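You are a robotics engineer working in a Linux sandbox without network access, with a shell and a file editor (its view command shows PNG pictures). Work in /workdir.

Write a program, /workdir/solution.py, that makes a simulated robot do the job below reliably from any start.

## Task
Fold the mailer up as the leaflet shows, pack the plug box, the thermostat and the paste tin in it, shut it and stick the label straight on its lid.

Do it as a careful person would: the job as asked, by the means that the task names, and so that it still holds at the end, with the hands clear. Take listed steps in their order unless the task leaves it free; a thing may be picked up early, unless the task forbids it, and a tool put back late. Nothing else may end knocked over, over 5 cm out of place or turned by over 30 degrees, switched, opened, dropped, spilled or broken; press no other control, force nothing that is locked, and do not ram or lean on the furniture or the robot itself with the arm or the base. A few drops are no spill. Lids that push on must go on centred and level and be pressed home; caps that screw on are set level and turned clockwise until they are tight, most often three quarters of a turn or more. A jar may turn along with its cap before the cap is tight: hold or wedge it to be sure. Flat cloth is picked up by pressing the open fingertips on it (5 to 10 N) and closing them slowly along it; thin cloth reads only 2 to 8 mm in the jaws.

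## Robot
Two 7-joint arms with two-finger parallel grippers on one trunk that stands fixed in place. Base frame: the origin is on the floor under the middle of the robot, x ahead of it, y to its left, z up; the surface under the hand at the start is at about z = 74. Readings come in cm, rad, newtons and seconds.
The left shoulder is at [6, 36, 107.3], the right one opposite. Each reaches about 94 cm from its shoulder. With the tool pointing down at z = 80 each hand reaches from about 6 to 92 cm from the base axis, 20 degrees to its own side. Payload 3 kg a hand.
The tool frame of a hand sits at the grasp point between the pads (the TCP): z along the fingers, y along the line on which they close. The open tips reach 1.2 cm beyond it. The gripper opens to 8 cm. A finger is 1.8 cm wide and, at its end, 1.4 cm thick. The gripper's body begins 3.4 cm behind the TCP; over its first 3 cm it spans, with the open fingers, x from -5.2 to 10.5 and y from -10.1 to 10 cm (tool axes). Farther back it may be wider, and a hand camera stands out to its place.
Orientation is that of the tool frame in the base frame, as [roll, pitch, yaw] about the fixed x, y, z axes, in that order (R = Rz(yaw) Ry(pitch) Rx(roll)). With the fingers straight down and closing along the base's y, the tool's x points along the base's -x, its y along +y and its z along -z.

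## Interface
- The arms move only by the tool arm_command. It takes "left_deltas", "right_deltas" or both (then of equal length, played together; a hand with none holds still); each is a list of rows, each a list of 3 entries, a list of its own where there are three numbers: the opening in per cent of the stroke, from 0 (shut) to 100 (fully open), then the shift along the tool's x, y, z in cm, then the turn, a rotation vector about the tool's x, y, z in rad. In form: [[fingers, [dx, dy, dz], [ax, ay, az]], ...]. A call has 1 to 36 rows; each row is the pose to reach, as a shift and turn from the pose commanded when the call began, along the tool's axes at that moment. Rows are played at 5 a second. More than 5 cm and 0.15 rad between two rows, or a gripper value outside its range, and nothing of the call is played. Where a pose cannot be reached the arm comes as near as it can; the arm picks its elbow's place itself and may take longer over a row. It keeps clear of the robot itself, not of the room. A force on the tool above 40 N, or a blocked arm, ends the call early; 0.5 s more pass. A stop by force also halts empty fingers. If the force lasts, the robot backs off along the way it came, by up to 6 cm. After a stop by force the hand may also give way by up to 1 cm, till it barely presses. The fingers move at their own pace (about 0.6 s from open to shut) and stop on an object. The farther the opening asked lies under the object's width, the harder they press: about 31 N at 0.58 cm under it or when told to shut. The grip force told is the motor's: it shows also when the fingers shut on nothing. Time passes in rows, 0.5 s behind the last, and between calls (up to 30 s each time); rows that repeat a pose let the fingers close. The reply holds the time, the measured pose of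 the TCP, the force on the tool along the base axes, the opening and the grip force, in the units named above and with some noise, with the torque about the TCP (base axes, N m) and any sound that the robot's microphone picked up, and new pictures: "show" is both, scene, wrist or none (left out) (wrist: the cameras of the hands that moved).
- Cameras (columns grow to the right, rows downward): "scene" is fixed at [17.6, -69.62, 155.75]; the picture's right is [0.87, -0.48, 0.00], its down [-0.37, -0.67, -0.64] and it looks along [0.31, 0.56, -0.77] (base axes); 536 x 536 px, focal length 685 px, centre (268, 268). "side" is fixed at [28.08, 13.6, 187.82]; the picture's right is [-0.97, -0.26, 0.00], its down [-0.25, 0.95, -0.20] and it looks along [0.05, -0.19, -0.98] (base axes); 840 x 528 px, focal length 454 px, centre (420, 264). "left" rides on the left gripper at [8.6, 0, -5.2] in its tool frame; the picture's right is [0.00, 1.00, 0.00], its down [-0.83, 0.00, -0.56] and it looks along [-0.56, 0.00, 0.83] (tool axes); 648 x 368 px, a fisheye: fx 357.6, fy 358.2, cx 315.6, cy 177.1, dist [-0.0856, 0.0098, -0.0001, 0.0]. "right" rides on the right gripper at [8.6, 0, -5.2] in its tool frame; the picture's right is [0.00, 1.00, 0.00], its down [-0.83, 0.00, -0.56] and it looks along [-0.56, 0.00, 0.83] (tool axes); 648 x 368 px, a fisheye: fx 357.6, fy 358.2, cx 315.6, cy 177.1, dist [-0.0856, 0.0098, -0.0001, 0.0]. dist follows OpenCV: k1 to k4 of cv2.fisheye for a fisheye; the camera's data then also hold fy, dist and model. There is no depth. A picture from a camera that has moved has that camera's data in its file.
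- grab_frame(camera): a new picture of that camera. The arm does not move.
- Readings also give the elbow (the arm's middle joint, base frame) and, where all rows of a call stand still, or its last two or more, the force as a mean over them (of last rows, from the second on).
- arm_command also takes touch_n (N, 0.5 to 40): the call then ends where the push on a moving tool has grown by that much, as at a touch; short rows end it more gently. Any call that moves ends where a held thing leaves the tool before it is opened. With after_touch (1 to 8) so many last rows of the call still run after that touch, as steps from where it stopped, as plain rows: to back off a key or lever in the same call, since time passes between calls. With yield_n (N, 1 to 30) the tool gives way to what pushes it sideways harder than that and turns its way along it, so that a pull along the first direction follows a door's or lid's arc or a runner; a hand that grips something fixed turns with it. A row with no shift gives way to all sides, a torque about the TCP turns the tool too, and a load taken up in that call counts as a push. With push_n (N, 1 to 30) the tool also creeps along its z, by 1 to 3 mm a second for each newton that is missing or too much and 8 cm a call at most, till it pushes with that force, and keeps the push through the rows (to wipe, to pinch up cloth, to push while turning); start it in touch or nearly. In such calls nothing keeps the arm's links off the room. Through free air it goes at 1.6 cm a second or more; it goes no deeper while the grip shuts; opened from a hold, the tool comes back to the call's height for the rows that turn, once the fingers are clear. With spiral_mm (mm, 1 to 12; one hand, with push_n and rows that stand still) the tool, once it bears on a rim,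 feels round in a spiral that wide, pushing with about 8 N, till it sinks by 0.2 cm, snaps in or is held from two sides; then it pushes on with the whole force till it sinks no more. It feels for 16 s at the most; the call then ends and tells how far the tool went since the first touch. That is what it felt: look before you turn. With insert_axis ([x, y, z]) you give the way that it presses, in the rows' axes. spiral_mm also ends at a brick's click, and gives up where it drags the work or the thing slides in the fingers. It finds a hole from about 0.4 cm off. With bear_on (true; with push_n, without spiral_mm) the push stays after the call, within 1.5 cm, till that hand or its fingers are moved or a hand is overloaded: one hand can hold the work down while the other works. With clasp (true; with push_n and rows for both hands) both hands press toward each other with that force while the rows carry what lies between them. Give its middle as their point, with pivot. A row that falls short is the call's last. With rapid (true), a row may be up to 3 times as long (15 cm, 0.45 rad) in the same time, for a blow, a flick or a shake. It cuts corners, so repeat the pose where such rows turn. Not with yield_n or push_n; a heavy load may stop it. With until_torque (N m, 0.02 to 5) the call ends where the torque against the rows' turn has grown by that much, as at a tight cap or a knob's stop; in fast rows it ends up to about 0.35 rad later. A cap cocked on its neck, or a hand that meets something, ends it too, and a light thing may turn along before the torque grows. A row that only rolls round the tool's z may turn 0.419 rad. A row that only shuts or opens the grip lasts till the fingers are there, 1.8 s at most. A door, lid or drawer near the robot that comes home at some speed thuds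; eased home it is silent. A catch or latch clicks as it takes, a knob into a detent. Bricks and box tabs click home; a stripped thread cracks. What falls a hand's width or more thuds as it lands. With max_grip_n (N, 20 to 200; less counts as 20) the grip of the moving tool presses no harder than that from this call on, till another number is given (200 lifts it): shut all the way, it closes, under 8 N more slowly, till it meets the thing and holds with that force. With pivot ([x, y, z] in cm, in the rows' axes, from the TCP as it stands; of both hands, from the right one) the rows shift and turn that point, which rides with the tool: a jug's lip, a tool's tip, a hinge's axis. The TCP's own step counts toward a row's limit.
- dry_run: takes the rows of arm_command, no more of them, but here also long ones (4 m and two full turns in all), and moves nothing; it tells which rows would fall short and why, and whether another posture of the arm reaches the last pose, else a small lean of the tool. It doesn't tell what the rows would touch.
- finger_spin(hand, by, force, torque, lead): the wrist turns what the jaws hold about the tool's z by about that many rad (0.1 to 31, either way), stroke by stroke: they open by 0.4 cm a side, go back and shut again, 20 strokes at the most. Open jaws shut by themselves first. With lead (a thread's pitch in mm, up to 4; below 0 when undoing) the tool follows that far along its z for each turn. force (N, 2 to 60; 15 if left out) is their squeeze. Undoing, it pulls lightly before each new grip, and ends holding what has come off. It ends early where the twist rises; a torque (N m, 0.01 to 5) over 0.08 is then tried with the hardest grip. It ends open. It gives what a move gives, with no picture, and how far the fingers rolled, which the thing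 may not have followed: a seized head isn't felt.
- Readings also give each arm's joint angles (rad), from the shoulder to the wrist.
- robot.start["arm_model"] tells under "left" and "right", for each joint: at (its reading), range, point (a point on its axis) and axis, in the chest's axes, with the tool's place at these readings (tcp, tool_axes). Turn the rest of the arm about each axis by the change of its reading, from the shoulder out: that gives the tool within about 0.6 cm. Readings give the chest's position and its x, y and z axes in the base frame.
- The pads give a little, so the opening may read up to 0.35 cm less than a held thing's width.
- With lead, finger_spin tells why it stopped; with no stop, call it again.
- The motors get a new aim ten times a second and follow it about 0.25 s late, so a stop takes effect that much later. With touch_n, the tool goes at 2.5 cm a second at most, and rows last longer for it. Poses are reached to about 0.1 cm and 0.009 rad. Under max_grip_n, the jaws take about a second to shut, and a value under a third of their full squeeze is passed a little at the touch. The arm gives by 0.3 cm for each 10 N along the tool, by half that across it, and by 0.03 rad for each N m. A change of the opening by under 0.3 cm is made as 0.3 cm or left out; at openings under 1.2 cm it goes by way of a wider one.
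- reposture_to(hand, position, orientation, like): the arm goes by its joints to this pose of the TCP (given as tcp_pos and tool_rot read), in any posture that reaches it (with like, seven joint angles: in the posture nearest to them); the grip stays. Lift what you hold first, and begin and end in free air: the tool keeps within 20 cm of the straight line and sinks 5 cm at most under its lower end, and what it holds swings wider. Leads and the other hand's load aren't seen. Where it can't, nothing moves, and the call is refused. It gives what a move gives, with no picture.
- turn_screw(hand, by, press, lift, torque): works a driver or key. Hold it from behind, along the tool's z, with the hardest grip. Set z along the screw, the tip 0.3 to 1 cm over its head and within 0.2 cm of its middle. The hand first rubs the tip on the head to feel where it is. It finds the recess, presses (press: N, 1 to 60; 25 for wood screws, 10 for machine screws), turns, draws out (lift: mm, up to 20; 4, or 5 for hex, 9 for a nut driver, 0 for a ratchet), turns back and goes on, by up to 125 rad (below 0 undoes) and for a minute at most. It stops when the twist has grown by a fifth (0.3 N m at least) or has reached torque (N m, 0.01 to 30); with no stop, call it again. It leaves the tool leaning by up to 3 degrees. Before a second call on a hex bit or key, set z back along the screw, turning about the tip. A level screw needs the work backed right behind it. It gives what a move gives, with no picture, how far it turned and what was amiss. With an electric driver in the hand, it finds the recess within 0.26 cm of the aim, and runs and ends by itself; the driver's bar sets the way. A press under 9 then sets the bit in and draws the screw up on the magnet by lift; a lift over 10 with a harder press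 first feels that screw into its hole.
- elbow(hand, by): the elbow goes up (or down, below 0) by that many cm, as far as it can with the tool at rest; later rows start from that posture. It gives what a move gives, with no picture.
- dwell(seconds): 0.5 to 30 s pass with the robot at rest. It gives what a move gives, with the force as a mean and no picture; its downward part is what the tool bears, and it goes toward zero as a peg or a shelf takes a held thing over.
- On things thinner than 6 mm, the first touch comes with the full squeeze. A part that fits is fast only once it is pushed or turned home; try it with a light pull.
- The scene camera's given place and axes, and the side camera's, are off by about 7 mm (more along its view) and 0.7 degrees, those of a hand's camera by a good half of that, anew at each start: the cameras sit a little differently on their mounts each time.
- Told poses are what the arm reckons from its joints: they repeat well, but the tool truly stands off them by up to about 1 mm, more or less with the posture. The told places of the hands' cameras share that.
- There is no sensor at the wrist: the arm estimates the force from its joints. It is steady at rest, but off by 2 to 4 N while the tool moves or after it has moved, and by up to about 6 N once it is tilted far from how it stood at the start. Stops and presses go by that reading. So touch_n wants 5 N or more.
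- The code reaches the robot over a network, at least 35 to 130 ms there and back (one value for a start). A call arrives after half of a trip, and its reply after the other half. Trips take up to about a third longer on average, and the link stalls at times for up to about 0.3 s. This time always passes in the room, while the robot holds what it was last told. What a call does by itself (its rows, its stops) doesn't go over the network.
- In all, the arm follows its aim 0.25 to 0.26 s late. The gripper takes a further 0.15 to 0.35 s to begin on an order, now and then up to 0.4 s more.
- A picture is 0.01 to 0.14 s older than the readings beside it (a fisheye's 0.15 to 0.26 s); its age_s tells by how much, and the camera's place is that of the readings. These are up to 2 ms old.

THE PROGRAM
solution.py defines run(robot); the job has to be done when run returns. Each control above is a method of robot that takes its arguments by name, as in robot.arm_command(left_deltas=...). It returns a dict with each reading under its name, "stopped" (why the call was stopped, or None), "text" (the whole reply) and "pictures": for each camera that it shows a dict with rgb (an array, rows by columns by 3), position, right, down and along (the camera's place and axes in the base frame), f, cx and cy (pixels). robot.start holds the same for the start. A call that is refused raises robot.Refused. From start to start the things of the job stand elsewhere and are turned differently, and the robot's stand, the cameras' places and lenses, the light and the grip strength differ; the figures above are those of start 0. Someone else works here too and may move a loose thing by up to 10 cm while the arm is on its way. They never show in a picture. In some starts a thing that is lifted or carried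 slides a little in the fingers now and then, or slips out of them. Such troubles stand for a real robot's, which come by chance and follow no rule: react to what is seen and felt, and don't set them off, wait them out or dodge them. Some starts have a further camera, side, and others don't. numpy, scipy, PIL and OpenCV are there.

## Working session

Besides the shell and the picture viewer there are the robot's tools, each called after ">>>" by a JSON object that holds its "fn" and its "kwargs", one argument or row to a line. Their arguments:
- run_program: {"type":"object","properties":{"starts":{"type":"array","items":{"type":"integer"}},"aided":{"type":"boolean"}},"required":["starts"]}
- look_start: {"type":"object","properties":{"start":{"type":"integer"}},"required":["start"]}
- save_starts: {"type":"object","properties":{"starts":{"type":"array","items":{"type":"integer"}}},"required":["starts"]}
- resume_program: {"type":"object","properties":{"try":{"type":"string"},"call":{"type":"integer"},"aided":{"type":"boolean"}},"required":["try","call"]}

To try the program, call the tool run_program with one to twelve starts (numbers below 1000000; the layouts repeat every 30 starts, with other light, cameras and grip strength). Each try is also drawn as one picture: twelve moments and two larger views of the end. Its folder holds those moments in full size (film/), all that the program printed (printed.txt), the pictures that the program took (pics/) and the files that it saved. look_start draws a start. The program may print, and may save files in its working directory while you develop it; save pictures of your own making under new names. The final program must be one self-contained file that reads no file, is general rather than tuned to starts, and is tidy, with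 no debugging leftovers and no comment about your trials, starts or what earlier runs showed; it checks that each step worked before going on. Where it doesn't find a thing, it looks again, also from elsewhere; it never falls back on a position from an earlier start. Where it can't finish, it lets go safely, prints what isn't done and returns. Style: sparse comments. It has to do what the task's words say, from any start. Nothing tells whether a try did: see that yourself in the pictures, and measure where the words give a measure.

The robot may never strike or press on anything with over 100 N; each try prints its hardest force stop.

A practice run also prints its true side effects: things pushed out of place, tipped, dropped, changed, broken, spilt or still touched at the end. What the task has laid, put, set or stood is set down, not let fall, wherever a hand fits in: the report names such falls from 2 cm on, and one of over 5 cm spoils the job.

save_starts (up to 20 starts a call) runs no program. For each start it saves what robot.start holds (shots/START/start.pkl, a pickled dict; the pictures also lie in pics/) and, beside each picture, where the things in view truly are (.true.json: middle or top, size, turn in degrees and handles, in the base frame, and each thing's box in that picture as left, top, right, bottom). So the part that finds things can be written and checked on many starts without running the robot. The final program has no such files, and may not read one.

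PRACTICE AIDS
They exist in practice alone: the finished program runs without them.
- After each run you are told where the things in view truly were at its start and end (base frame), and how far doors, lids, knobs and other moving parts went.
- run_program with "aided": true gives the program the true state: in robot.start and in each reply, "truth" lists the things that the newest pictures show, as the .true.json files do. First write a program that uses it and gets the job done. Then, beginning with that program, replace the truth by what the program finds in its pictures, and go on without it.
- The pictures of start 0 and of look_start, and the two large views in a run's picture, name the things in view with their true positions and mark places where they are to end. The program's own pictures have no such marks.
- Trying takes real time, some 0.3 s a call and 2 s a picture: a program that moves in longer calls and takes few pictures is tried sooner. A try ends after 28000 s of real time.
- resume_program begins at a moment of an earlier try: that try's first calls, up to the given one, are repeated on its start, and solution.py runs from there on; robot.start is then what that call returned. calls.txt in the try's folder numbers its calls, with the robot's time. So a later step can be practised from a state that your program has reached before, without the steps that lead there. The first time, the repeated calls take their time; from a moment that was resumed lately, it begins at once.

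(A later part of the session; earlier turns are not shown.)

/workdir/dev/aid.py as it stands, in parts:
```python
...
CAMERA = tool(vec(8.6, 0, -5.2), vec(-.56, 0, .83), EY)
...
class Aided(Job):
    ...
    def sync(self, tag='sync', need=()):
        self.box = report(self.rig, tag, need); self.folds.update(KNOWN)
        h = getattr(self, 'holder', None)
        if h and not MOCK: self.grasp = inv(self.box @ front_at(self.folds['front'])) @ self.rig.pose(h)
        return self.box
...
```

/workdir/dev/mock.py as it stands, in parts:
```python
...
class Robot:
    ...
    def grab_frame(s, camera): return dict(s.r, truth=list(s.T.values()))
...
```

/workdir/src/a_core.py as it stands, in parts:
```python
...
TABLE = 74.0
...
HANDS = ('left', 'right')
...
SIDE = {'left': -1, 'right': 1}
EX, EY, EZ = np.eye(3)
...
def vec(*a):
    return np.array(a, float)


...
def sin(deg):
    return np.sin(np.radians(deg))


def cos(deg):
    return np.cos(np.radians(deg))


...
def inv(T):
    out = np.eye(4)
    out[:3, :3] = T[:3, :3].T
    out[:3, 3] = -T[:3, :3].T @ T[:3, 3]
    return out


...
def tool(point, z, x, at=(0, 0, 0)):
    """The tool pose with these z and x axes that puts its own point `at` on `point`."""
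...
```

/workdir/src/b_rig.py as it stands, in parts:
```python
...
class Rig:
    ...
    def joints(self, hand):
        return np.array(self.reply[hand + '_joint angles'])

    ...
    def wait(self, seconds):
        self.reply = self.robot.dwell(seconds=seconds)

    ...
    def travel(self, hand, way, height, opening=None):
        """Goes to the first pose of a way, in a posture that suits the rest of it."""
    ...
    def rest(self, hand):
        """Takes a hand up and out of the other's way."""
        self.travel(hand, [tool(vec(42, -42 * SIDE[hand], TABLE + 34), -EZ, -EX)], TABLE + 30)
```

```bash
cd /workdir; cat > dev/v1.py <<'E'

def viewpoint(target, azimuth, tilt, distance):
    d = vec(cos(azimuth), sin(azimuth), 0)
    along = -d * sin(tilt) - EZ * cos(tilt)
    return tool(target - distance * along, along, np.cross(-d, along)) @ inv(CAMERA)

def run(robot):
    J = Aided(robot); rig = J.rig; J.holder = None
    if MOCK: J.sync()
    for h in HANDS: rig.rest(h)
    for h in HANDS:
        s = -SIDE[h]
        for target, az, tilt, dist in (((55, 34 if s > 0 else -20), 180, 15, 52), ((56, 4), 110, 20, 44), ((56, 4), 50, 25, 36)):
            T = viewpoint(vec(*target, TABLE), s * az, tilt, dist)
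            rig.travel(h, [T], 100); rig.wait(0.5); robot.grab_frame(camera=h)
            if MOCK: print('mock', h, T[:3, 3], rig.joints(h))
        rig.rest(h)
E
./mk v1 15
```

```text
mock left [ 47.98  34.   116.51] [ 0.03 -0.22  0.01  2.03  0.02  1.67  0.04]
mock left [ 53.28  11.48 108.22] [ 0.35  0.06  0.19  1.94 -0.17  1.34 -0.63]
mock left [ 60.84   9.77 100.14] [ 0.34  0.23  0.15  1.96 -0.24  0.93 -1.64]
mock right [ 47.98 -20.   116.51] [ 0.12 -0.15  0.19  1.95  0.12  1.65  0.29]
mock right [ 53.28  -3.48 108.22] [ 0.36  0.2   0.32  1.75 -0.19  1.41 -0.5 ]
mock right [ 60.84  -1.77 100.14] [ 0.31  0.37  0.32  1.78 -0.32  1.02 -1.49]
mock ok 12 calls 35 s
```

>>> {"fn": "run_program", "kwargs": {
  "starts": [0,2,3,5,6,13,18,22],
  "aided": true
}}

```text
start 0: the program ran to its end; ended at 47 s after 24 calls; force stops 0; side effects: none; picture: runs/090_start0/film.png
truly, at the start (base frame, cm): mailer middle [50.2, -6.7, 74.1], turned 32.0 degrees; plug box middle [36.8, 36.4, 74.9], turned -70.0 degrees; mailer inside top [50.0, -6.3, 74.3], turned 32.0 degrees; thermostat middle [53.7, 36.0, 76.2], turned 71.0 degrees; paste tin middle [61.8, 37.8, 75.2], turned -117.0 degrees; label middle [39.9, -37.1, 81.5], turned -61.0 degrees; mailer front wall middle [55.2, -14.6, 74.1], turned to 0.0 degrees (shut 90.0, open 0.0); mailer right front ear middle [65.1, -8.3, 74.1], turned to -0.0 degrees (shut 90.0, open 0.0); mailer left front ear middle [45.1, -20.7, 74.1], turned to -0.0 degrees (shut 90.0, open 0.0); mailer right outer wall middle [60.9, 0.0, 74.1], turned to 0.0 degrees (shut 90.0, open 0.0); mailer right lid wing middle [49.3, 14.9, 74.1], turned to 0.0 degrees (shut 90.0, open 0.0); mailer left outer wall middle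 [39.5, -13.3, 74.1], turned to 0.0 degrees (shut 90.0, open 0.0); mailer right wall top middle [63.9, 1.9, 74.1], turned to 0.0 degrees (shut 90.0, open 0.0); mailer back wall middle [45.2, 1.3, 74.1], turned to -0.0 degrees (shut 90.0, open 0.0); mailer tuck flap middle [35.6, 16.7, 74.1], turned to -0.0 degrees (shut 90.0, open 0.0); mailer left wall top middle [36.5, -15.2, 74.1], turned to 0.0 degrees (shut 90.0, open 0.0)
truly, at the end (base frame, cm): mailer middle [50.2, -6.7, 74.1], turned 32.0 degrees; plug box middle [36.8, 36.4, 74.9], turned -70.0 degrees; mailer inside top [50.0, -6.3, 74.3], turned 32.0 degrees; thermostat middle [53.7, 36.0, 76.2], turned 71.0 degrees; paste tin middle [61.8, 37.8, 75.2], turned -117.0 degrees; label middle [39.9, -37.1, 81.5], turned -61.0 degrees; label feeder middle [42.2, -35.9, 77.7], turned -61.0 degrees; mailer left front ear middle [45.1, -20.7, 74.1], turned to -0.0 degrees (shut 90.0, open 0.0); mailer tuck flap middle [35.6, 16.7, 74.1], turned to -0.0 degrees (shut 90.0, open 0.0); mailer left inner wall middle [33.5, -17.1, 74.1], turned to 0.0 degrees (shut 90.0, open 0.0); mailer left wall top middle [36.5, -15.2, 74.1], turned to 0.0 degrees (shut 90.0, open 0.0); mailer right lid wing middle [49.3, 14.9, 74.1], turned to 0.0 degrees (shut 90.0, open 0.0); mailer left outer wall middle [39.5, -13.3, 74.1], turned to 0.0 degrees (shut 90.0, open 0.0)
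truly, parts that move: mailer front wall turns from 90 (shut) to 0 (open) degrees: 0 at the start, 0 to 0 on the way, 0 at the end; mailer right front ear turns from 90 (shut) to 0 (open) degrees: -0 at the start, -0 to -0 on the way, -0 at the end; mailer left front ear turns from 90 (shut) to 0 (open) degrees: -0 at the start, -0 to -0 on the way, -0 at the end; mailer right outer wall turns from 90 (shut) to 0 (open) degrees: 0 at the start, 0 to 0 on the way, 0 at the end; mailer right lid wing turns from 90 (shut) to 0 (open) degrees: 0 at the start, 0 to 0 on the way, 0 at the end; mailer left outer wall turns from 90 (shut) to 0 (open) degrees: 0 at the start, 0 to 0 on the way, 0 at the end; mailer right wall top turns from 90 (shut) to 0 (open) degrees: 0 at the start, 0 to 0 on the way, 0 at the end; mailer back wall turns from 90 (shut) to 0 (open) degrees: -0 at the start, -0 to -0 on the way, -0 at the end

start 2: the program ran to its end; ended at 46 s after 24 calls; force stops 0; side effects: none; picture: runs/090_start2/film.png
truly, at the start (base frame, cm): mailer middle [62.6, 11.7, 74.1], turned 85.0 degrees; plug box middle [47.5, 53.0, 74.9], turned -22.0 degrees; mailer inside top [62.2, 11.7, 74.3], turned 85.0 degrees; thermostat middle [52.0, 32.0, 76.2], turned -85.0 degrees; paste tin middle [41.9, 33.6, 75.2], turned -35.0 degrees; label middle [47.5, -23.5, 81.5], turned -109.0 degrees; mailer left lid wing middle [43.1, 2.6, 74.1], turned to 0.0 degrees (shut 90.0, open 0.0); mailer left back ear middle [52.4, 0.7, 74.1], turned to 0.0 degrees (shut 90.0, open 0.0); label feeder middle [49.9, -24.4, 77.7], turned -109.0 degrees; mailer right lid wing middle [44.8, 23.8, 74.1], turned to 0.0 degrees (shut 90.0, open 0.0); mailer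 lid middle [44.0, 13.2, 74.1], turned to -0.0 degrees (shut 90.0, open 0.0); mailer left inner wall middle [61.0, -8.0, 74.1], turned to 0.0 degrees (shut 90.0, open 0.0); mailer tuck flap middle [35.2, 13.9, 74.1], turned to -0.0 degrees (shut 90.0, open 0.0); mailer left wall top middle [61.3, -4.5, 74.1], turned to 0.0 degrees (shut 90.0, open 0.0); mailer left outer wall middle [61.6, -0.9, 74.1], turned to 0.0 degrees (shut 90.0, open 0.0); mailer right back ear middle [54.3, 24.1, 74.1], turned to 0.0 degrees (shut 90.0, open 0.0)
truly, at the end (base frame, cm): mailer middle [62.6, 11.7, 74.1], turned 85.0 degrees; plug box middle [47.5, 53.0, 74.9], turned -22.0 degrees; mailer inside top [62.2, 11.7, 74.3], turned 85.0 degrees; thermostat middle [52.0, 32.0, 76.2], turned -85.0 degrees; paste tin middle [41.9, 33.6, 75.2], turned -35.0 degrees; label middle [47.5, -23.5, 81.5], turned -109.0 degrees; label feeder middle [49.9, -24.4, 77.7], turned -109.0 degrees; mailer right lid wing middle [44.8, 23.8, 74.1], turned to 0.0 degrees (shut 90.0, open 0.0); mailer right back ear middle [54.3, 24.1, 74.1], turned to 0.0 degrees (shut 90.0, open 0.0); mailer right inner wall middle [64.2, 31.3, 74.1], turned to 0.0 degrees (shut 90.0, open 0.0); mailer right wall top middle [63.9, 27.8, 74.1], turned to 0.0 degrees (shut 90.0, open 0.0); mailer right outer wall middle [63.6, 24.2, 74.1], turned to 0.0 degrees (shut 90.0, open 0.0); mailer lid middle [44.0, 13.2, 74.1], turned to -0.0 degrees (shut 90.0, open 0.0); mailer tuck flap middle [35.2, 13.9, 74.1], turned to -0.0 degrees (shut 90.0, open 0.0)
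truly, parts that move: mailer left lid wing turns from 90 (shut) to 0 (open) degrees: 0 at the start, 0 to 0 on the way, 0 at the end; mailer left back ear turns from 90 (shut) to 0 (open) degrees: 0 at the start, 0 to 0 on the way, 0 at the end; mailer right lid wing turns from 90 (shut) to 0 (open) degrees: 0 at the start, 0 to 0 on the way, 0 at the end; mailer lid turns from 90 (shut) to 0 (open) degrees: -0 at the start, -0 to -0 on the way, -0 at the end; mailer left inner wall turns from 90 (shut) to 0 (open) degrees: 0 at the start, 0 to 0 on the way, 0 at the end; mailer tuck flap turns from 90 (shut) to 0 (open) degrees: -0 at the start, -0 to -0 on the way, -0 at the end; mailer left wall top turns from 90 (shut) to 0 (open) degrees: 0 at the start, 0 to 0 on the way, 0 at the end; mailer left outer wall turns from 90 (shut) to 0 (open) degrees: 0 at the start, 0 to 0 on the way, 0 at the end

start 3: the program ran to its end; ended at 47 s after 24 calls; force stops 0; side effects: none; picture: runs/090_start3/film.png
truly, at the start (base frame, cm): mailer middle [52.7, 0.6, 74.1], turned 9.0 degrees; plug box middle [54.4, 43.4, 74.9], turned -24.0 degrees; mailer inside top [52.7, 1.0, 74.3], turned 9.0 degrees; thermostat middle [61.4, 26.4, 76.2], turned 38.0 degrees; paste tin middle [41.7, 37.3, 75.2], turned -172.0 degrees; label middle [47.3, -29.1, 81.5], turned -81.0 degrees; mailer front wall middle [54.2, -8.6, 74.1], turned to 0.0 degrees (shut 90.0, open 0.0); label feeder middle [49.9, -28.6, 77.7], turned -81.0 degrees; mailer left front ear middle [42.5, -10.3, 74.1], turned to -0.0 degrees (shut 90.0, open 0.0); mailer tuck flap middle [48.5, 27.8, 74.2], turned to -0.0 degrees (shut 90.0, open 0.0); mailer right front ear middle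 [65.8, -6.7, 74.1], turned to -0.0 degrees (shut 90.0, open 0.0); mailer left outer wall middle [40.3, -1.3, 74.1], turned to 0.0 degrees (shut 90.0, open 0.0); mailer right outer wall middle [65.2, 2.6, 74.1], turned to -0.0 degrees (shut 90.0, open 0.0); mailer left wall top middle [36.7, -1.8, 74.1], turned to 0.0 degrees (shut 90.0, open 0.0); mailer lid middle [49.9, 19.1, 74.2], turned to 0.0 degrees (shut 90.0, open 0.0); mailer right lid wing middle [60.4, 20.8, 74.2], turned to 0.0 degrees (shut 90.0, open 0.0)
truly, at the end (base frame, cm): mailer middle [52.7, 0.6, 74.1], turned 9.0 degrees; plug box middle [54.4, 43.4, 74.9], turned -24.0 degrees; mailer inside top [52.7, 1.0, 74.3], turned 9.0 degrees; thermostat middle [61.4, 26.4, 76.2], turned 38.0 degrees; paste tin middle [41.7, 37.3, 75.2], turned -172.0 degrees; label middle [47.3, -29.1, 81.5], turned -81.0 degrees; label feeder middle [49.9, -28.6, 77.7], turned -81.0 degrees; mailer tuck flap middle [48.5, 27.8, 74.2], turned to -0.0 degrees (shut 90.0, open 0.0); mailer lid middle [49.9, 19.1, 74.2], turned to 0.0 degrees (shut 90.0, open 0.0); mailer left lid wing middle [39.4, 17.5, 74.2], turned to 0.0 degrees (shut 90.0, open 0.0); mailer right lid wing middle [60.4, 20.8, 74.2], turned to 0.0 degrees (shut 90.0, open 0.0)
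truly, parts that move: mailer front wall turns from 90 (shut) to 0 (open) degrees: 0 at the start, 0 to 0 on the way, 0 at the end; mailer left front ear turns from 90 (shut) to 0 (open) degrees: -0 at the start, -0 to -0 on the way, -0 at the end; mailer tuck flap turns from 90 (shut) to 0 (open) degrees: -0 at the start, -0 to -0 on the way, -0 at the end; mailer right front ear turns from 90 (shut) to 0 (open) degrees: -0 at the start, -0 to -0 on the way, -0 at the end; mailer left outer wall turns from 90 (shut) to 0 (open) degrees: 0 at the start, 0 to 0 on the way, 0 at the end; mailer right outer wall turns from 90 (shut) to 0 (open) degrees: -0 at the start, -0 to -0 on the way, -0 at the end; mailer left wall top turns from 90 (shut) to 0 (open) degrees: 0 at the start, 0 to 0 on the way, 0 at the end; mailer lid turns from 90 (shut) to 0 (open) degrees: 0 at the start, 0 to 0 on the way, 0 at the end

start 5: the program ran to its end; ended at 47 s after 24 calls; force stops 0; side effects: none; picture: runs/090_start5/film.png
truly, at the start (base frame, cm): mailer middle [62.8, 1.8, 74.1], turned -36.0 degrees; plug box middle [55.6, 39.1, 74.9], turned -107.0 degrees; mailer inside top [63.0, 2.1, 74.3], turned -36.0 degrees; thermostat middle [76.9, 44.9, 76.2], turned 88.0 degrees; paste tin middle [66.9, 41.3, 75.2], turned 62.0 degrees; label middle [63.1, -24.0, 81.5], turned -103.0 degrees; mailer left front ear middle [47.8, 1.2, 74.1], turned to -0.0 degrees (shut 90.0, open 0.0); mailer front wall middle [57.3, -5.8, 74.1], turned to 0.0 degrees (shut 90.0, open 0.0); mailer left outer wall middle [52.6, 9.2, 74.1], turned to 0.0 degrees (shut 90.0, open 0.0); mailer left wall top middle [49.7, 11.3, 74.1], turned to 0.0 degrees (shut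 90.0, open 0.0); mailer right front ear middle [66.8, -12.6, 74.1], turned to -0.0 degrees (shut 90.0, open 0.0); mailer left inner wall middle [46.8, 13.3, 74.1], turned to 0.0 degrees (shut 90.0, open 0.0); label feeder middle [65.7, -24.5, 77.7], turned -103.0 degrees; mailer left lid wing middle [65.1, 23.2, 74.1], turned to 0.0 degrees (shut 90.0, open 0.0); mailer left back ear middle [58.7, 16.2, 74.1], turned to 0.0 degrees (shut 90.0, open 0.0); mailer right outer wall middle [73.0, -5.6, 74.1], turned to 0.0 degrees (shut 90.0, open 0.0)
truly, at the end (base frame, cm): mailer middle [62.8, 1.8, 74.1], turned -36.0 degrees; plug box middle [55.6, 39.1, 74.9], turned -107.0 degrees; mailer inside top [63.0, 2.1, 74.3], turned -36.0 degrees; thermostat middle [76.9, 44.9, 76.2], turned 88.0 degrees; paste tin middle [66.9, 41.3, 75.2], turned 62.0 degrees; label middle [63.1, -24.0, 81.5], turned -103.0 degrees; label feeder middle [65.7, -24.5, 77.7], turned -103.0 degrees; mailer left inner wall middle [46.8, 13.3, 74.1], turned to 0.0 degrees (shut 90.0, open 0.0)
truly, parts that move: mailer left front ear turns from 90 (shut) to 0 (open) degrees: -0 at the start, -0 to -0 on the way, -0 at the end; mailer front wall turns from 90 (shut) to 0 (open) degrees: 0 at the start, 0 to 0 on the way, 0 at the end; mailer left outer wall turns from 90 (shut) to 0 (open) degrees: 0 at the start, 0 to 0 on the way, 0 at the end; mailer left wall top turns from 90 (shut) to 0 (open) degrees: 0 at the start, 0 to 0 on the way, 0 at the end; mailer right front ear turns from 90 (shut) to 0 (open) degrees: -0 at the start, -0 to -0 on the way, -0 at the end; mailer left inner wall turns from 90 (shut) to 0 (open) degrees: 0 at the start, 0 to 0 on the way, 0 at the end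; mailer left lid wing turns from 90 (shut) to 0 (open) degrees: 0 at the start, 0 to 0 on the way, 0 at the end; mailer left back ear turns from 90 (shut) to 0 (open) degrees: 0 at the start, 0 to 0 on the way, 0 at the end

start 6: the program ran to its end; ended at 46 s after 24 calls; force stops 0; side effects: none; picture: runs/090_start6/film.png
truly, at the start (base frame, cm): mailer middle [52.1, -1.3, 74.1], turned -69.0 degrees; plug box middle [51.3, 26.0, 74.9], turned 0.0 degrees; mailer inside top [52.5, -1.2, 74.3], turned -69.0 degrees; thermostat middle [57.8, 35.5, 76.2], turned 90.0 degrees; paste tin middle [71.4, 20.9, 75.2], turned 77.0 degrees; label middle [61.7, -37.2, 81.5], turned -96.0 degrees; mailer right inner wall middle [59.1, -19.7, 74.1], turned to 0.0 degrees (shut 90.0, open 0.0); mailer right wall top middle [57.9, -16.4, 74.1], turned to 0.0 degrees (shut 90.0, open 0.0); label feeder middle [64.3, -37.5, 77.7], turned -96.0 degrees; mailer right outer wall middle [56.6, -13.1, 74.1], turned to 0.0 degrees (shut 90.0, open 0.0); mailer right back ear middle [64.9, -9.0, 74.1], turned to 0.0 degrees (shut 90.0, open 0.0); mailer right front ear middle [47.6, -15.6, 74.1], turned to -0.0 degrees (shut 90.0, open 0.0); mailer left inner wall middle [45.1, 17.1, 74.1], turned to 0.0 degrees (shut 90.0, open 0.0); mailer right lid wing middle [73.4, -4.6, 74.1], turned to 0.0 degrees (shut 90.0, open 0.0); mailer left wall top middle [46.3, 13.8, 74.1], turned to 0.0 degrees (shut 90.0, open 0.0); mailer left back ear middle [56.6, 13.0, 74.1], turned to 0.0 degrees (shut 90.0, open 0.0)
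truly, at the end (base frame, cm): mailer middle [52.1, -1.3, 74.1], turned -69.0 degrees; plug box middle [51.3, 26.0, 74.9], turned 0.0 degrees; mailer inside top [52.5, -1.2, 74.3], turned -69.0 degrees; thermostat middle [57.8, 35.5, 76.2], turned 90.0 degrees; paste tin middle [71.4, 20.9, 75.2], turned 77.0 degrees; label middle [61.7, -37.2, 81.5], turned -96.0 degrees; label feeder middle [64.3, -37.5, 77.7], turned -96.0 degrees; mailer left inner wall middle [45.1, 17.1, 74.1], turned to 0.0 degrees (shut 90.0, open 0.0); mailer right front ear middle [47.6, -15.6, 74.1], turned to -0.0 degrees (shut 90.0, open 0.0); mailer right inner wall middle [59.1, -19.7, 74.1], turned to 0.0 degrees (shut 90.0, open 0.0); mailer left wall top middle [46.3, 13.8, 74.1], turned to 0.0 degrees (shut 90.0, open 0.0)
truly, parts that move: mailer right inner wall turns from 90 (shut) to 0 (open) degrees: 0 at the start, 0 to 0 on the way, 0 at the end; mailer right wall top turns from 90 (shut) to 0 (open) degrees: 0 at the start, 0 to 0 on the way, 0 at the end; mailer right outer wall turns from 90 (shut) to 0 (open) degrees: 0 at the start, 0 to 0 on the way, 0 at the end; mailer right back ear turns from 90 (shut) to 0 (open) degrees: 0 at the start, 0 to 0 on the way, 0 at the end; mailer right front ear turns from 90 (shut) to 0 (open) degrees: -0 at the start, -0 to -0 on the way, -0 at the end; mailer left inner wall turns from 90 (shut) to 0 (open) degrees: 0 at the start, 0 to 0 on the way, 0 at the end; mailer right lid wing turns from 90 (shut) to 0 (open) degrees: 0 at the start, 0 to 0 on the way, 0 at the end; mailer left wall top turns from 90 (shut) to 0 (open) degrees: 0 at the start, 0 to 0 on the way, 0 at the end

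start 13: the program ran to its end; ended at 46 s after 24 calls; force stops 0; side effects: none; picture: runs/090_start13/film.png
truly, at the start (base frame, cm): mailer middle [59.2, 5.0, 74.1], turned -65.0 degrees; plug box middle [71.7, 37.7, 74.9], turned 78.0 degrees; mailer inside top [59.5, 5.2, 74.3], turned -65.0 degrees; thermostat middle [63.3, 28.4, 76.2], turned -1.0 degrees; paste tin middle [52.0, 37.8, 75.2], turned 170.0 degrees; label middle [70.8, -22.8, 81.5], turned -56.0 degrees; mailer right front ear middle [55.8, -9.6, 74.1], turned to -0.0 degrees (shut 90.0, open 0.0); mailer right outer wall middle [64.5, -6.4, 74.1], turned to 0.0 degrees (shut 90.0, open 0.0); mailer right wall top middle [66.0, -9.6, 74.1], turned to 0.0 degrees (shut 90.0, open 0.0); mailer front wall middle [50.7, 1.0, 74.1], turned to 0.0 degrees (shut 90.0, open 0.0); mailer right inner wall middle [67.6, -12.8, 74.1], turned to 0.0 degrees (shut 90.0, open 0.0); mailer left inner wall middle [50.8, 22.9, 74.1], turned to 0.0 degrees (shut 90.0, open 0.0); label feeder middle [73.0, -21.3, 77.7], turned -56.0 degrees; mailer left wall top middle [52.3, 19.7, 74.1], turned to 0.0 degrees (shut 90.0, open 0.0); mailer right back ear middle [72.5, -1.7, 74.1], turned to 0.0 degrees (shut 90.0, open 0.0); mailer left outer wall middle [53.8, 16.4, 74.1], turned to 0.0 degrees (shut 90.0, open 0.0)
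truly, at the end (base frame, cm): mailer middle [59.2, 5.0, 74.1], turned -65.0 degrees; plug box middle [71.7, 37.7, 74.9], turned 78.0 degrees; mailer inside top [59.5, 5.2, 74.3], turned -65.0 degrees; thermostat middle [63.3, 28.4, 76.2], turned -1.0 degrees; paste tin middle [52.0, 37.8, 75.2], turned 170.0 degrees; label middle [70.8, -22.8, 81.5], turned -56.0 degrees; mailer left inner wall middle [50.8, 22.9, 74.1], turned to 0.0 degrees (shut 90.0, open 0.0); mailer left wall top middle [52.3, 19.7, 74.1], turned to 0.0 degrees (shut 90.0, open 0.0); mailer left outer wall middle [53.8, 16.4, 74.1], turned to 0.0 degrees (shut 90.0, open 0.0)
truly, parts that move: mailer right front ear turns from 90 (shut) to 0 (open) degrees: -0 at the start, -0 to -0 on the way, -0 at the end; mailer right outer wall turns from 90 (shut) to 0 (open) degrees: 0 at the start, 0 to 0 on the way, 0 at the end; mailer right wall top turns from 90 (shut) to 0 (open) degrees: 0 at the start, 0 to 0 on the way, 0 at the end; mailer front wall turns from 90 (shut) to 0 (open) degrees: 0 at the start, 0 to 0 on the way, 0 at the end; mailer right inner wall turns from 90 (shut) to 0 (open) degrees: 0 at the start, 0 to 0 on the way, 0 at the end; mailer left inner wall turns from 90 (shut) to 0 (open) degrees: 0 at the start, 0 to 0 on the way, 0 at the end; mailer left wall top turns from 90 (shut) to 0 (open) degrees: 0 at the start, 0 to 0 on the way, 0 at the end; mailer right back ear turns from 90 (shut) to 0 (open) degrees: 0 at the start, 0 to 0 on the way, 0 at the end

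start 18: the program ran to its end; ended at 46 s after 24 calls; force stops 0; side effects: none; picture: runs/090_start18/film.png
truly, at the start (base frame, cm): mailer middle [56.1, 9.4, 74.1], turned 133.0 degrees; plug box middle [45.2, 37.1, 74.9], turned -75.0 degrees; mailer inside top [55.8, 9.2, 74.3], turned 133.0 degrees; thermostat middle [71.9, 34.0, 76.2], turned 99.0 degrees; paste tin middle [53.9, 32.9, 75.2], turned -116.0 degrees; label middle [69.3, -35.1, 81.5], turned -52.0 degrees; mailer left lid wing middle [49.6, -11.1, 74.1], turned to 0.0 degrees (shut 90.0, open 0.0); mailer lid middle [42.4, -3.3, 74.1], turned to -0.0 degrees (shut 90.0, open 0.0); mailer back wall middle [49.2, 3.0, 74.1], turned to -0.0 degrees (shut 90.0, open 0.0); mailer left back ear middle [57.3, -5.5, 74.1], turned to 0.0 degrees (shut 90.0, open 0.0); mailer tuck flap middle [35.9, -9.3, 74.1], turned to -0.0 degrees (shut 90.0, open 0.0); mailer right lid wing middle [35.1, 4.5, 74.1], turned to 0.0 degrees (shut 90.0, open 0.0); mailer left outer wall middle [64.6, 0.2, 74.1], turned to 0.0 degrees (shut 90.0, open 0.0); mailer right back ear middle [41.3, 11.7, 74.1], turned to 0.0 degrees (shut 90.0, open 0.0); mailer left wall top middle [67.1, -2.4, 74.1], turned to 0.0 degrees (shut 90.0, open 0.0); mailer left inner wall middle [69.5, -5.0, 74.1], turned to 0.0 degrees (shut 90.0, open 0.0)
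truly, at the end (base frame, cm): mailer middle [56.1, 9.4, 74.1], turned 133.0 degrees; plug box middle [45.2, 37.1, 74.9], turned -75.0 degrees; mailer inside top [55.8, 9.2, 74.3], turned 133.0 degrees; thermostat middle [71.9, 34.0, 76.2], turned 99.0 degrees; paste tin middle [53.9, 32.9, 75.2], turned -116.0 degrees; label middle [69.3, -35.1, 81.5], turned -52.0 degrees; mailer right inner wall middle [42.6, 23.9, 74.1], turned to 0.0 degrees (shut 90.0, open 0.0); mailer right wall top middle [45.0, 21.3, 74.1], turned to 0.0 degrees (shut 90.0, open 0.0); mailer right front ear middle [54.9, 24.4, 74.1], turned to -0.0 degrees (shut 90.0, open 0.0); mailer right outer wall middle [47.5, 18.7, 74.1], turned to 0.0 degrees (shut 90.0, open 0.0); label feeder middle [71.4, -33.5, 77.7], turned -52.0 degrees
truly, parts that move: mailer left lid wing turns from 90 (shut) to 0 (open) degrees: 0 at the start, 0 to 0 on the way, 0 at the end; mailer lid turns from 90 (shut) to 0 (open) degrees: -0 at the start, -0 to -0 on the way, -0 at the end; mailer back wall turns from 90 (shut) to 0 (open) degrees: -0 at the start, -0 to -0 on the way, -0 at the end; mailer left back ear turns from 90 (shut) to 0 (open) degrees: 0 at the start, 0 to 0 on the way, 0 at the end; mailer tuck flap turns from 90 (shut) to 0 (open) degrees: -0 at the start, -0 to -0 on the way, -0 at the end; mailer right lid wing turns from 90 (shut) to 0 (open) degrees: 0 at the start, 0 to 0 on the way, 0 at the end; mailer left outer wall turns from 90 (shut) to 0 (open) degrees: 0 at the start, 0 to 0 on the way, 0 at the end; mailer right back ear turns from 90 (shut) to 0 (open) degrees: 0 at the start, 0 to 0 on the way, 0 at the end

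start 22: the program ran to its end; ended at 48 s after 24 calls; force stops 0; side effects: none; picture: runs/090_start22/film.png
truly, at the start (base frame, cm): mailer middle [50.7, 1.9, 74.1], turned -104.0 degrees; plug box middle [46.5, 24.5, 74.9], turned 80.0 degrees; mailer inside top [51.1, 1.9, 74.3], turned -104.0 degrees; thermostat middle [47.8, 39.3, 76.2], turned -35.0 degrees; paste tin middle [70.0, 21.4, 75.2], turned -38.0 degrees; label middle [74.0, -23.6, 81.5], turned -106.0 degrees; mailer right back ear middle [56.8, -11.7, 74.1], turned to 0.0 degrees (shut 90.0, open 0.0); mailer right lid wing middle [66.3, -12.9, 74.1], turned to 0.0 degrees (shut 90.0, open 0.0); mailer left inner wall middle [55.4, 21.1, 74.1], turned to 0.0 degrees (shut 90.0, open 0.0); mailer right wall top middle [46.8, -13.8, 74.1], turned to 0.0 degrees (shut 90.0, open 0.0); mailer right inner wall middle [45.9, -17.2, 74.1], turned to 0.0 degrees (shut 90.0, open 0.0); mailer right outer wall middle [47.6, -10.3, 74.1], turned to 0.0 degrees (shut 90.0, open 0.0); label feeder middle [76.5, -24.3, 77.7], turned -106.0 degrees; mailer left wall top middle [54.6, 17.7, 74.1], turned to 0.0 degrees (shut 90.0, open 0.0); mailer left front ear middle [44.5, 15.6, 74.1], turned to -0.0 degrees (shut 90.0, open 0.0); mailer back wall middle [59.8, -0.3, 74.1], turned to -0.0 degrees (shut 90.0, open 0.0)
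truly, at the end (base frame, cm): mailer middle [50.7, 1.9, 74.1], turned -104.0 degrees; plug box middle [46.5, 24.5, 74.9], turned 80.0 degrees; mailer inside top [51.1, 1.9, 74.3], turned -104.0 degrees; thermostat middle [47.8, 39.3, 76.2], turned -35.0 degrees; paste tin middle [70.0, 21.4, 75.2], turned -38.0 degrees; label middle [74.0, -23.6, 81.5], turned -106.0 degrees; mailer left inner wall middle [55.4, 21.1, 74.1], turned to 0.0 degrees (shut 90.0, open 0.0); mailer right inner wall middle [45.9, -17.2, 74.1], turned to 0.0 degrees (shut 90.0, open 0.0); mailer left front ear middle [44.5, 15.6, 74.1], turned to -0.0 degrees (shut 90.0, open 0.0); mailer left wall top middle [54.6, 17.7, 74.1], turned to 0.0 degrees (shut 90.0, open 0.0); mailer right wall top middle [46.8, -13.8, 74.1], turned to 0.0 degrees (shut 90.0, open 0.0)
truly, parts that move: mailer right back ear turns from 90 (shut) to 0 (open) degrees: 0 at the start, 0 to 0 on the way, 0 at the end; mailer right lid wing turns from 90 (shut) to 0 (open) degrees: 0 at the start, 0 to 0 on the way, 0 at the end; mailer left inner wall turns from 90 (shut) to 0 (open) degrees: 0 at the start, 0 to 0 on the way, 0 at the end; mailer right wall top turns from 90 (shut) to 0 (open) degrees: 0 at the start, 0 to 0 on the way, 0 at the end; mailer right inner wall turns from 90 (shut) to 0 (open) degrees: 0 at the start, 0 to 0 on the way, 0 at the end; mailer right outer wall turns from 90 (shut) to 0 (open) degrees: 0 at the start, 0 to 0 on the way, 0 at the end; mailer left wall top turns from 90 (shut) to 0 (open) degrees: 0 at the start, 0 to 0 on the way, 0 at the end; mailer left front ear turns from 90 (shut) to 0 (open) degrees: -0 at the start, -0 to -0 on the way, -0 at the end
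```

```bash
cd /workdir; for d in runs/09*; do stat -c '%y %n' $d/resume.pkl $d/printed.txt; done; ls runs/090*/pics
```

```text
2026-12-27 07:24:58.231119743 +0000 runs/090_start0/resume.pkl
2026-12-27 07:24:57.485295706 +0000 runs/090_start0/printed.txt
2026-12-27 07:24:58.026775856 +0000 runs/090_start13/resume.pkl
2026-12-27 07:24:57.245295697 +0000 runs/090_start13/printed.txt
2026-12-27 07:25:12.947120986 +0000 runs/090_start18/resume.pkl
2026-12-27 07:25:12.383087460 +0000 runs/090_start18/printed.txt
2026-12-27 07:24:57.389391994 +0000 runs/090_start2/resume.pkl
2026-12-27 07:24:56.760108491 +0000 runs/090_start2/printed.txt
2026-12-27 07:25:13.391534660 +0000 runs/090_start22/resume.pkl
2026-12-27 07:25:12.717757190 +0000 runs/090_start22/printed.txt
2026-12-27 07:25:11.250963567 +0000 runs/090_start3/resume.pkl
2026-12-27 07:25:10.737915788 +0000 runs/090_start3/printed.txt
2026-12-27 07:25:13.608673647 +0000 runs/090_start5/resume.pkl
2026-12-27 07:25:12.989296273 +0000 runs/090_start5/printed.txt
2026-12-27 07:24:57.993739868 +0000 runs/090_start6/resume.pkl
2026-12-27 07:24:57.084263292 +0000 runs/090_start6/printed.txt
runs/090_start0/pics:
000_left.json
000_left.png
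000_right.json
000_right.png
000_scene.json
000_scene.png
000_side.json
000_side.png
006_left.json
006_left.png
010_left.json
010_left.png
014_left.json
014_left.png
020_right.json
020_right.png
024_right.json
024_right.png
028_right.json
028_right.png

runs/090_start13/pics:
000_left.json
000_left.png
000_right.json
000_right.png
000_scene.json
000_scene.png
000_side.json
000_side.png
006_left.json
006_left.png
010_left.json
010_left.png
014_left.json
014_left.png
020_right.json
020_right.png
024_right.json
024_right.png
028_right.json
028_right.png

runs/090_start18/pics:
000_left.json
000_left.png
000_right.json
000_right.png
000_scene.json
000_scene.png
000_side.json
000_side.png
006_left.json
006_left.png
010_left.json
010_left.png
014_left.json
014_left.png
020_right.json
020_right.png
024_right.json
024_right.png
028_right.json
028_right.png

runs/090_start2/pics:
000_left.json
000_left.png
000_right.json
000_right.png
000_scene.json
000_scene.png
000_side.json
000_side.png
006_left.json
006_left.png
010_left.json
010_left.png
014_left.json
014_left.png
020_right.json
020_right.png
024_right.json
024_right.png
028_right.json
028_right.png

runs/090_start22/pics:
000_left.json
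000_left.png
000_right.json
000_right.png
000_scene.json
000_scene.png
000_side.json
000_side.png
006_left.json
006_left.png
010_left.json
010_left.png
014_left.json
014_left.png
020_right.json
020_right.png
024_right.json
024_right.png
028_right.json
028_right.png

runs/090_start3/pics:
000_left.json
000_left.png
000_right.json
000_right.png
000_scene.json
000_scene.png
000_side.json
000_side.png
006_left.json
006_left.png
010_left.json
010_left.png
014_left.json
014_left.png
020_right.json
020_right.png
024_right.json
024_right.png
028_right.json
028_right.png

runs/090_start5/pics:
000_left.json
000_left.png
000_right.json
000_right.png
000_scene.json
000_scene.png
000_side.json
000_side.png
006_left.json
006_left.png
010_left.json
010_left.png
014_left.json
014_left.png
020_right.json
020_right.png
024_right.json
024_right.png
028_right.json
028_right.png

runs/090_start6/pics:
000_left.json
000_left.png
000_right.json
000_right.png
000_scene.json
000_scene.png
000_side.json
000_side.png
006_left.json
006_left.png
010_left.json
010_left.png
014_left.json
014_left.png
020_right.json
020_right.png
024_right.json
024_right.png
028_right.json
028_right.png
```

```bash
cd /workdir; python - <<'E'
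import cv2, numpy as np, glob
rows=[]
for n in (6,22):
    fs=sorted(glob.glob(f'runs/090_start{n}/pics/0[0-9][1-9]_*.png')+glob.glob(f'runs/090_start{n}/pics/0[1-9]0_*.png'))
    ims=[cv2.imread(f) for f in fs]
    rows+= [np.hstack(ims[:3]),np.hstack(ims[3:])]
cv2.imwrite('pics/ov.png',np.vstack(rows))
E
```

```text
(no output)
```

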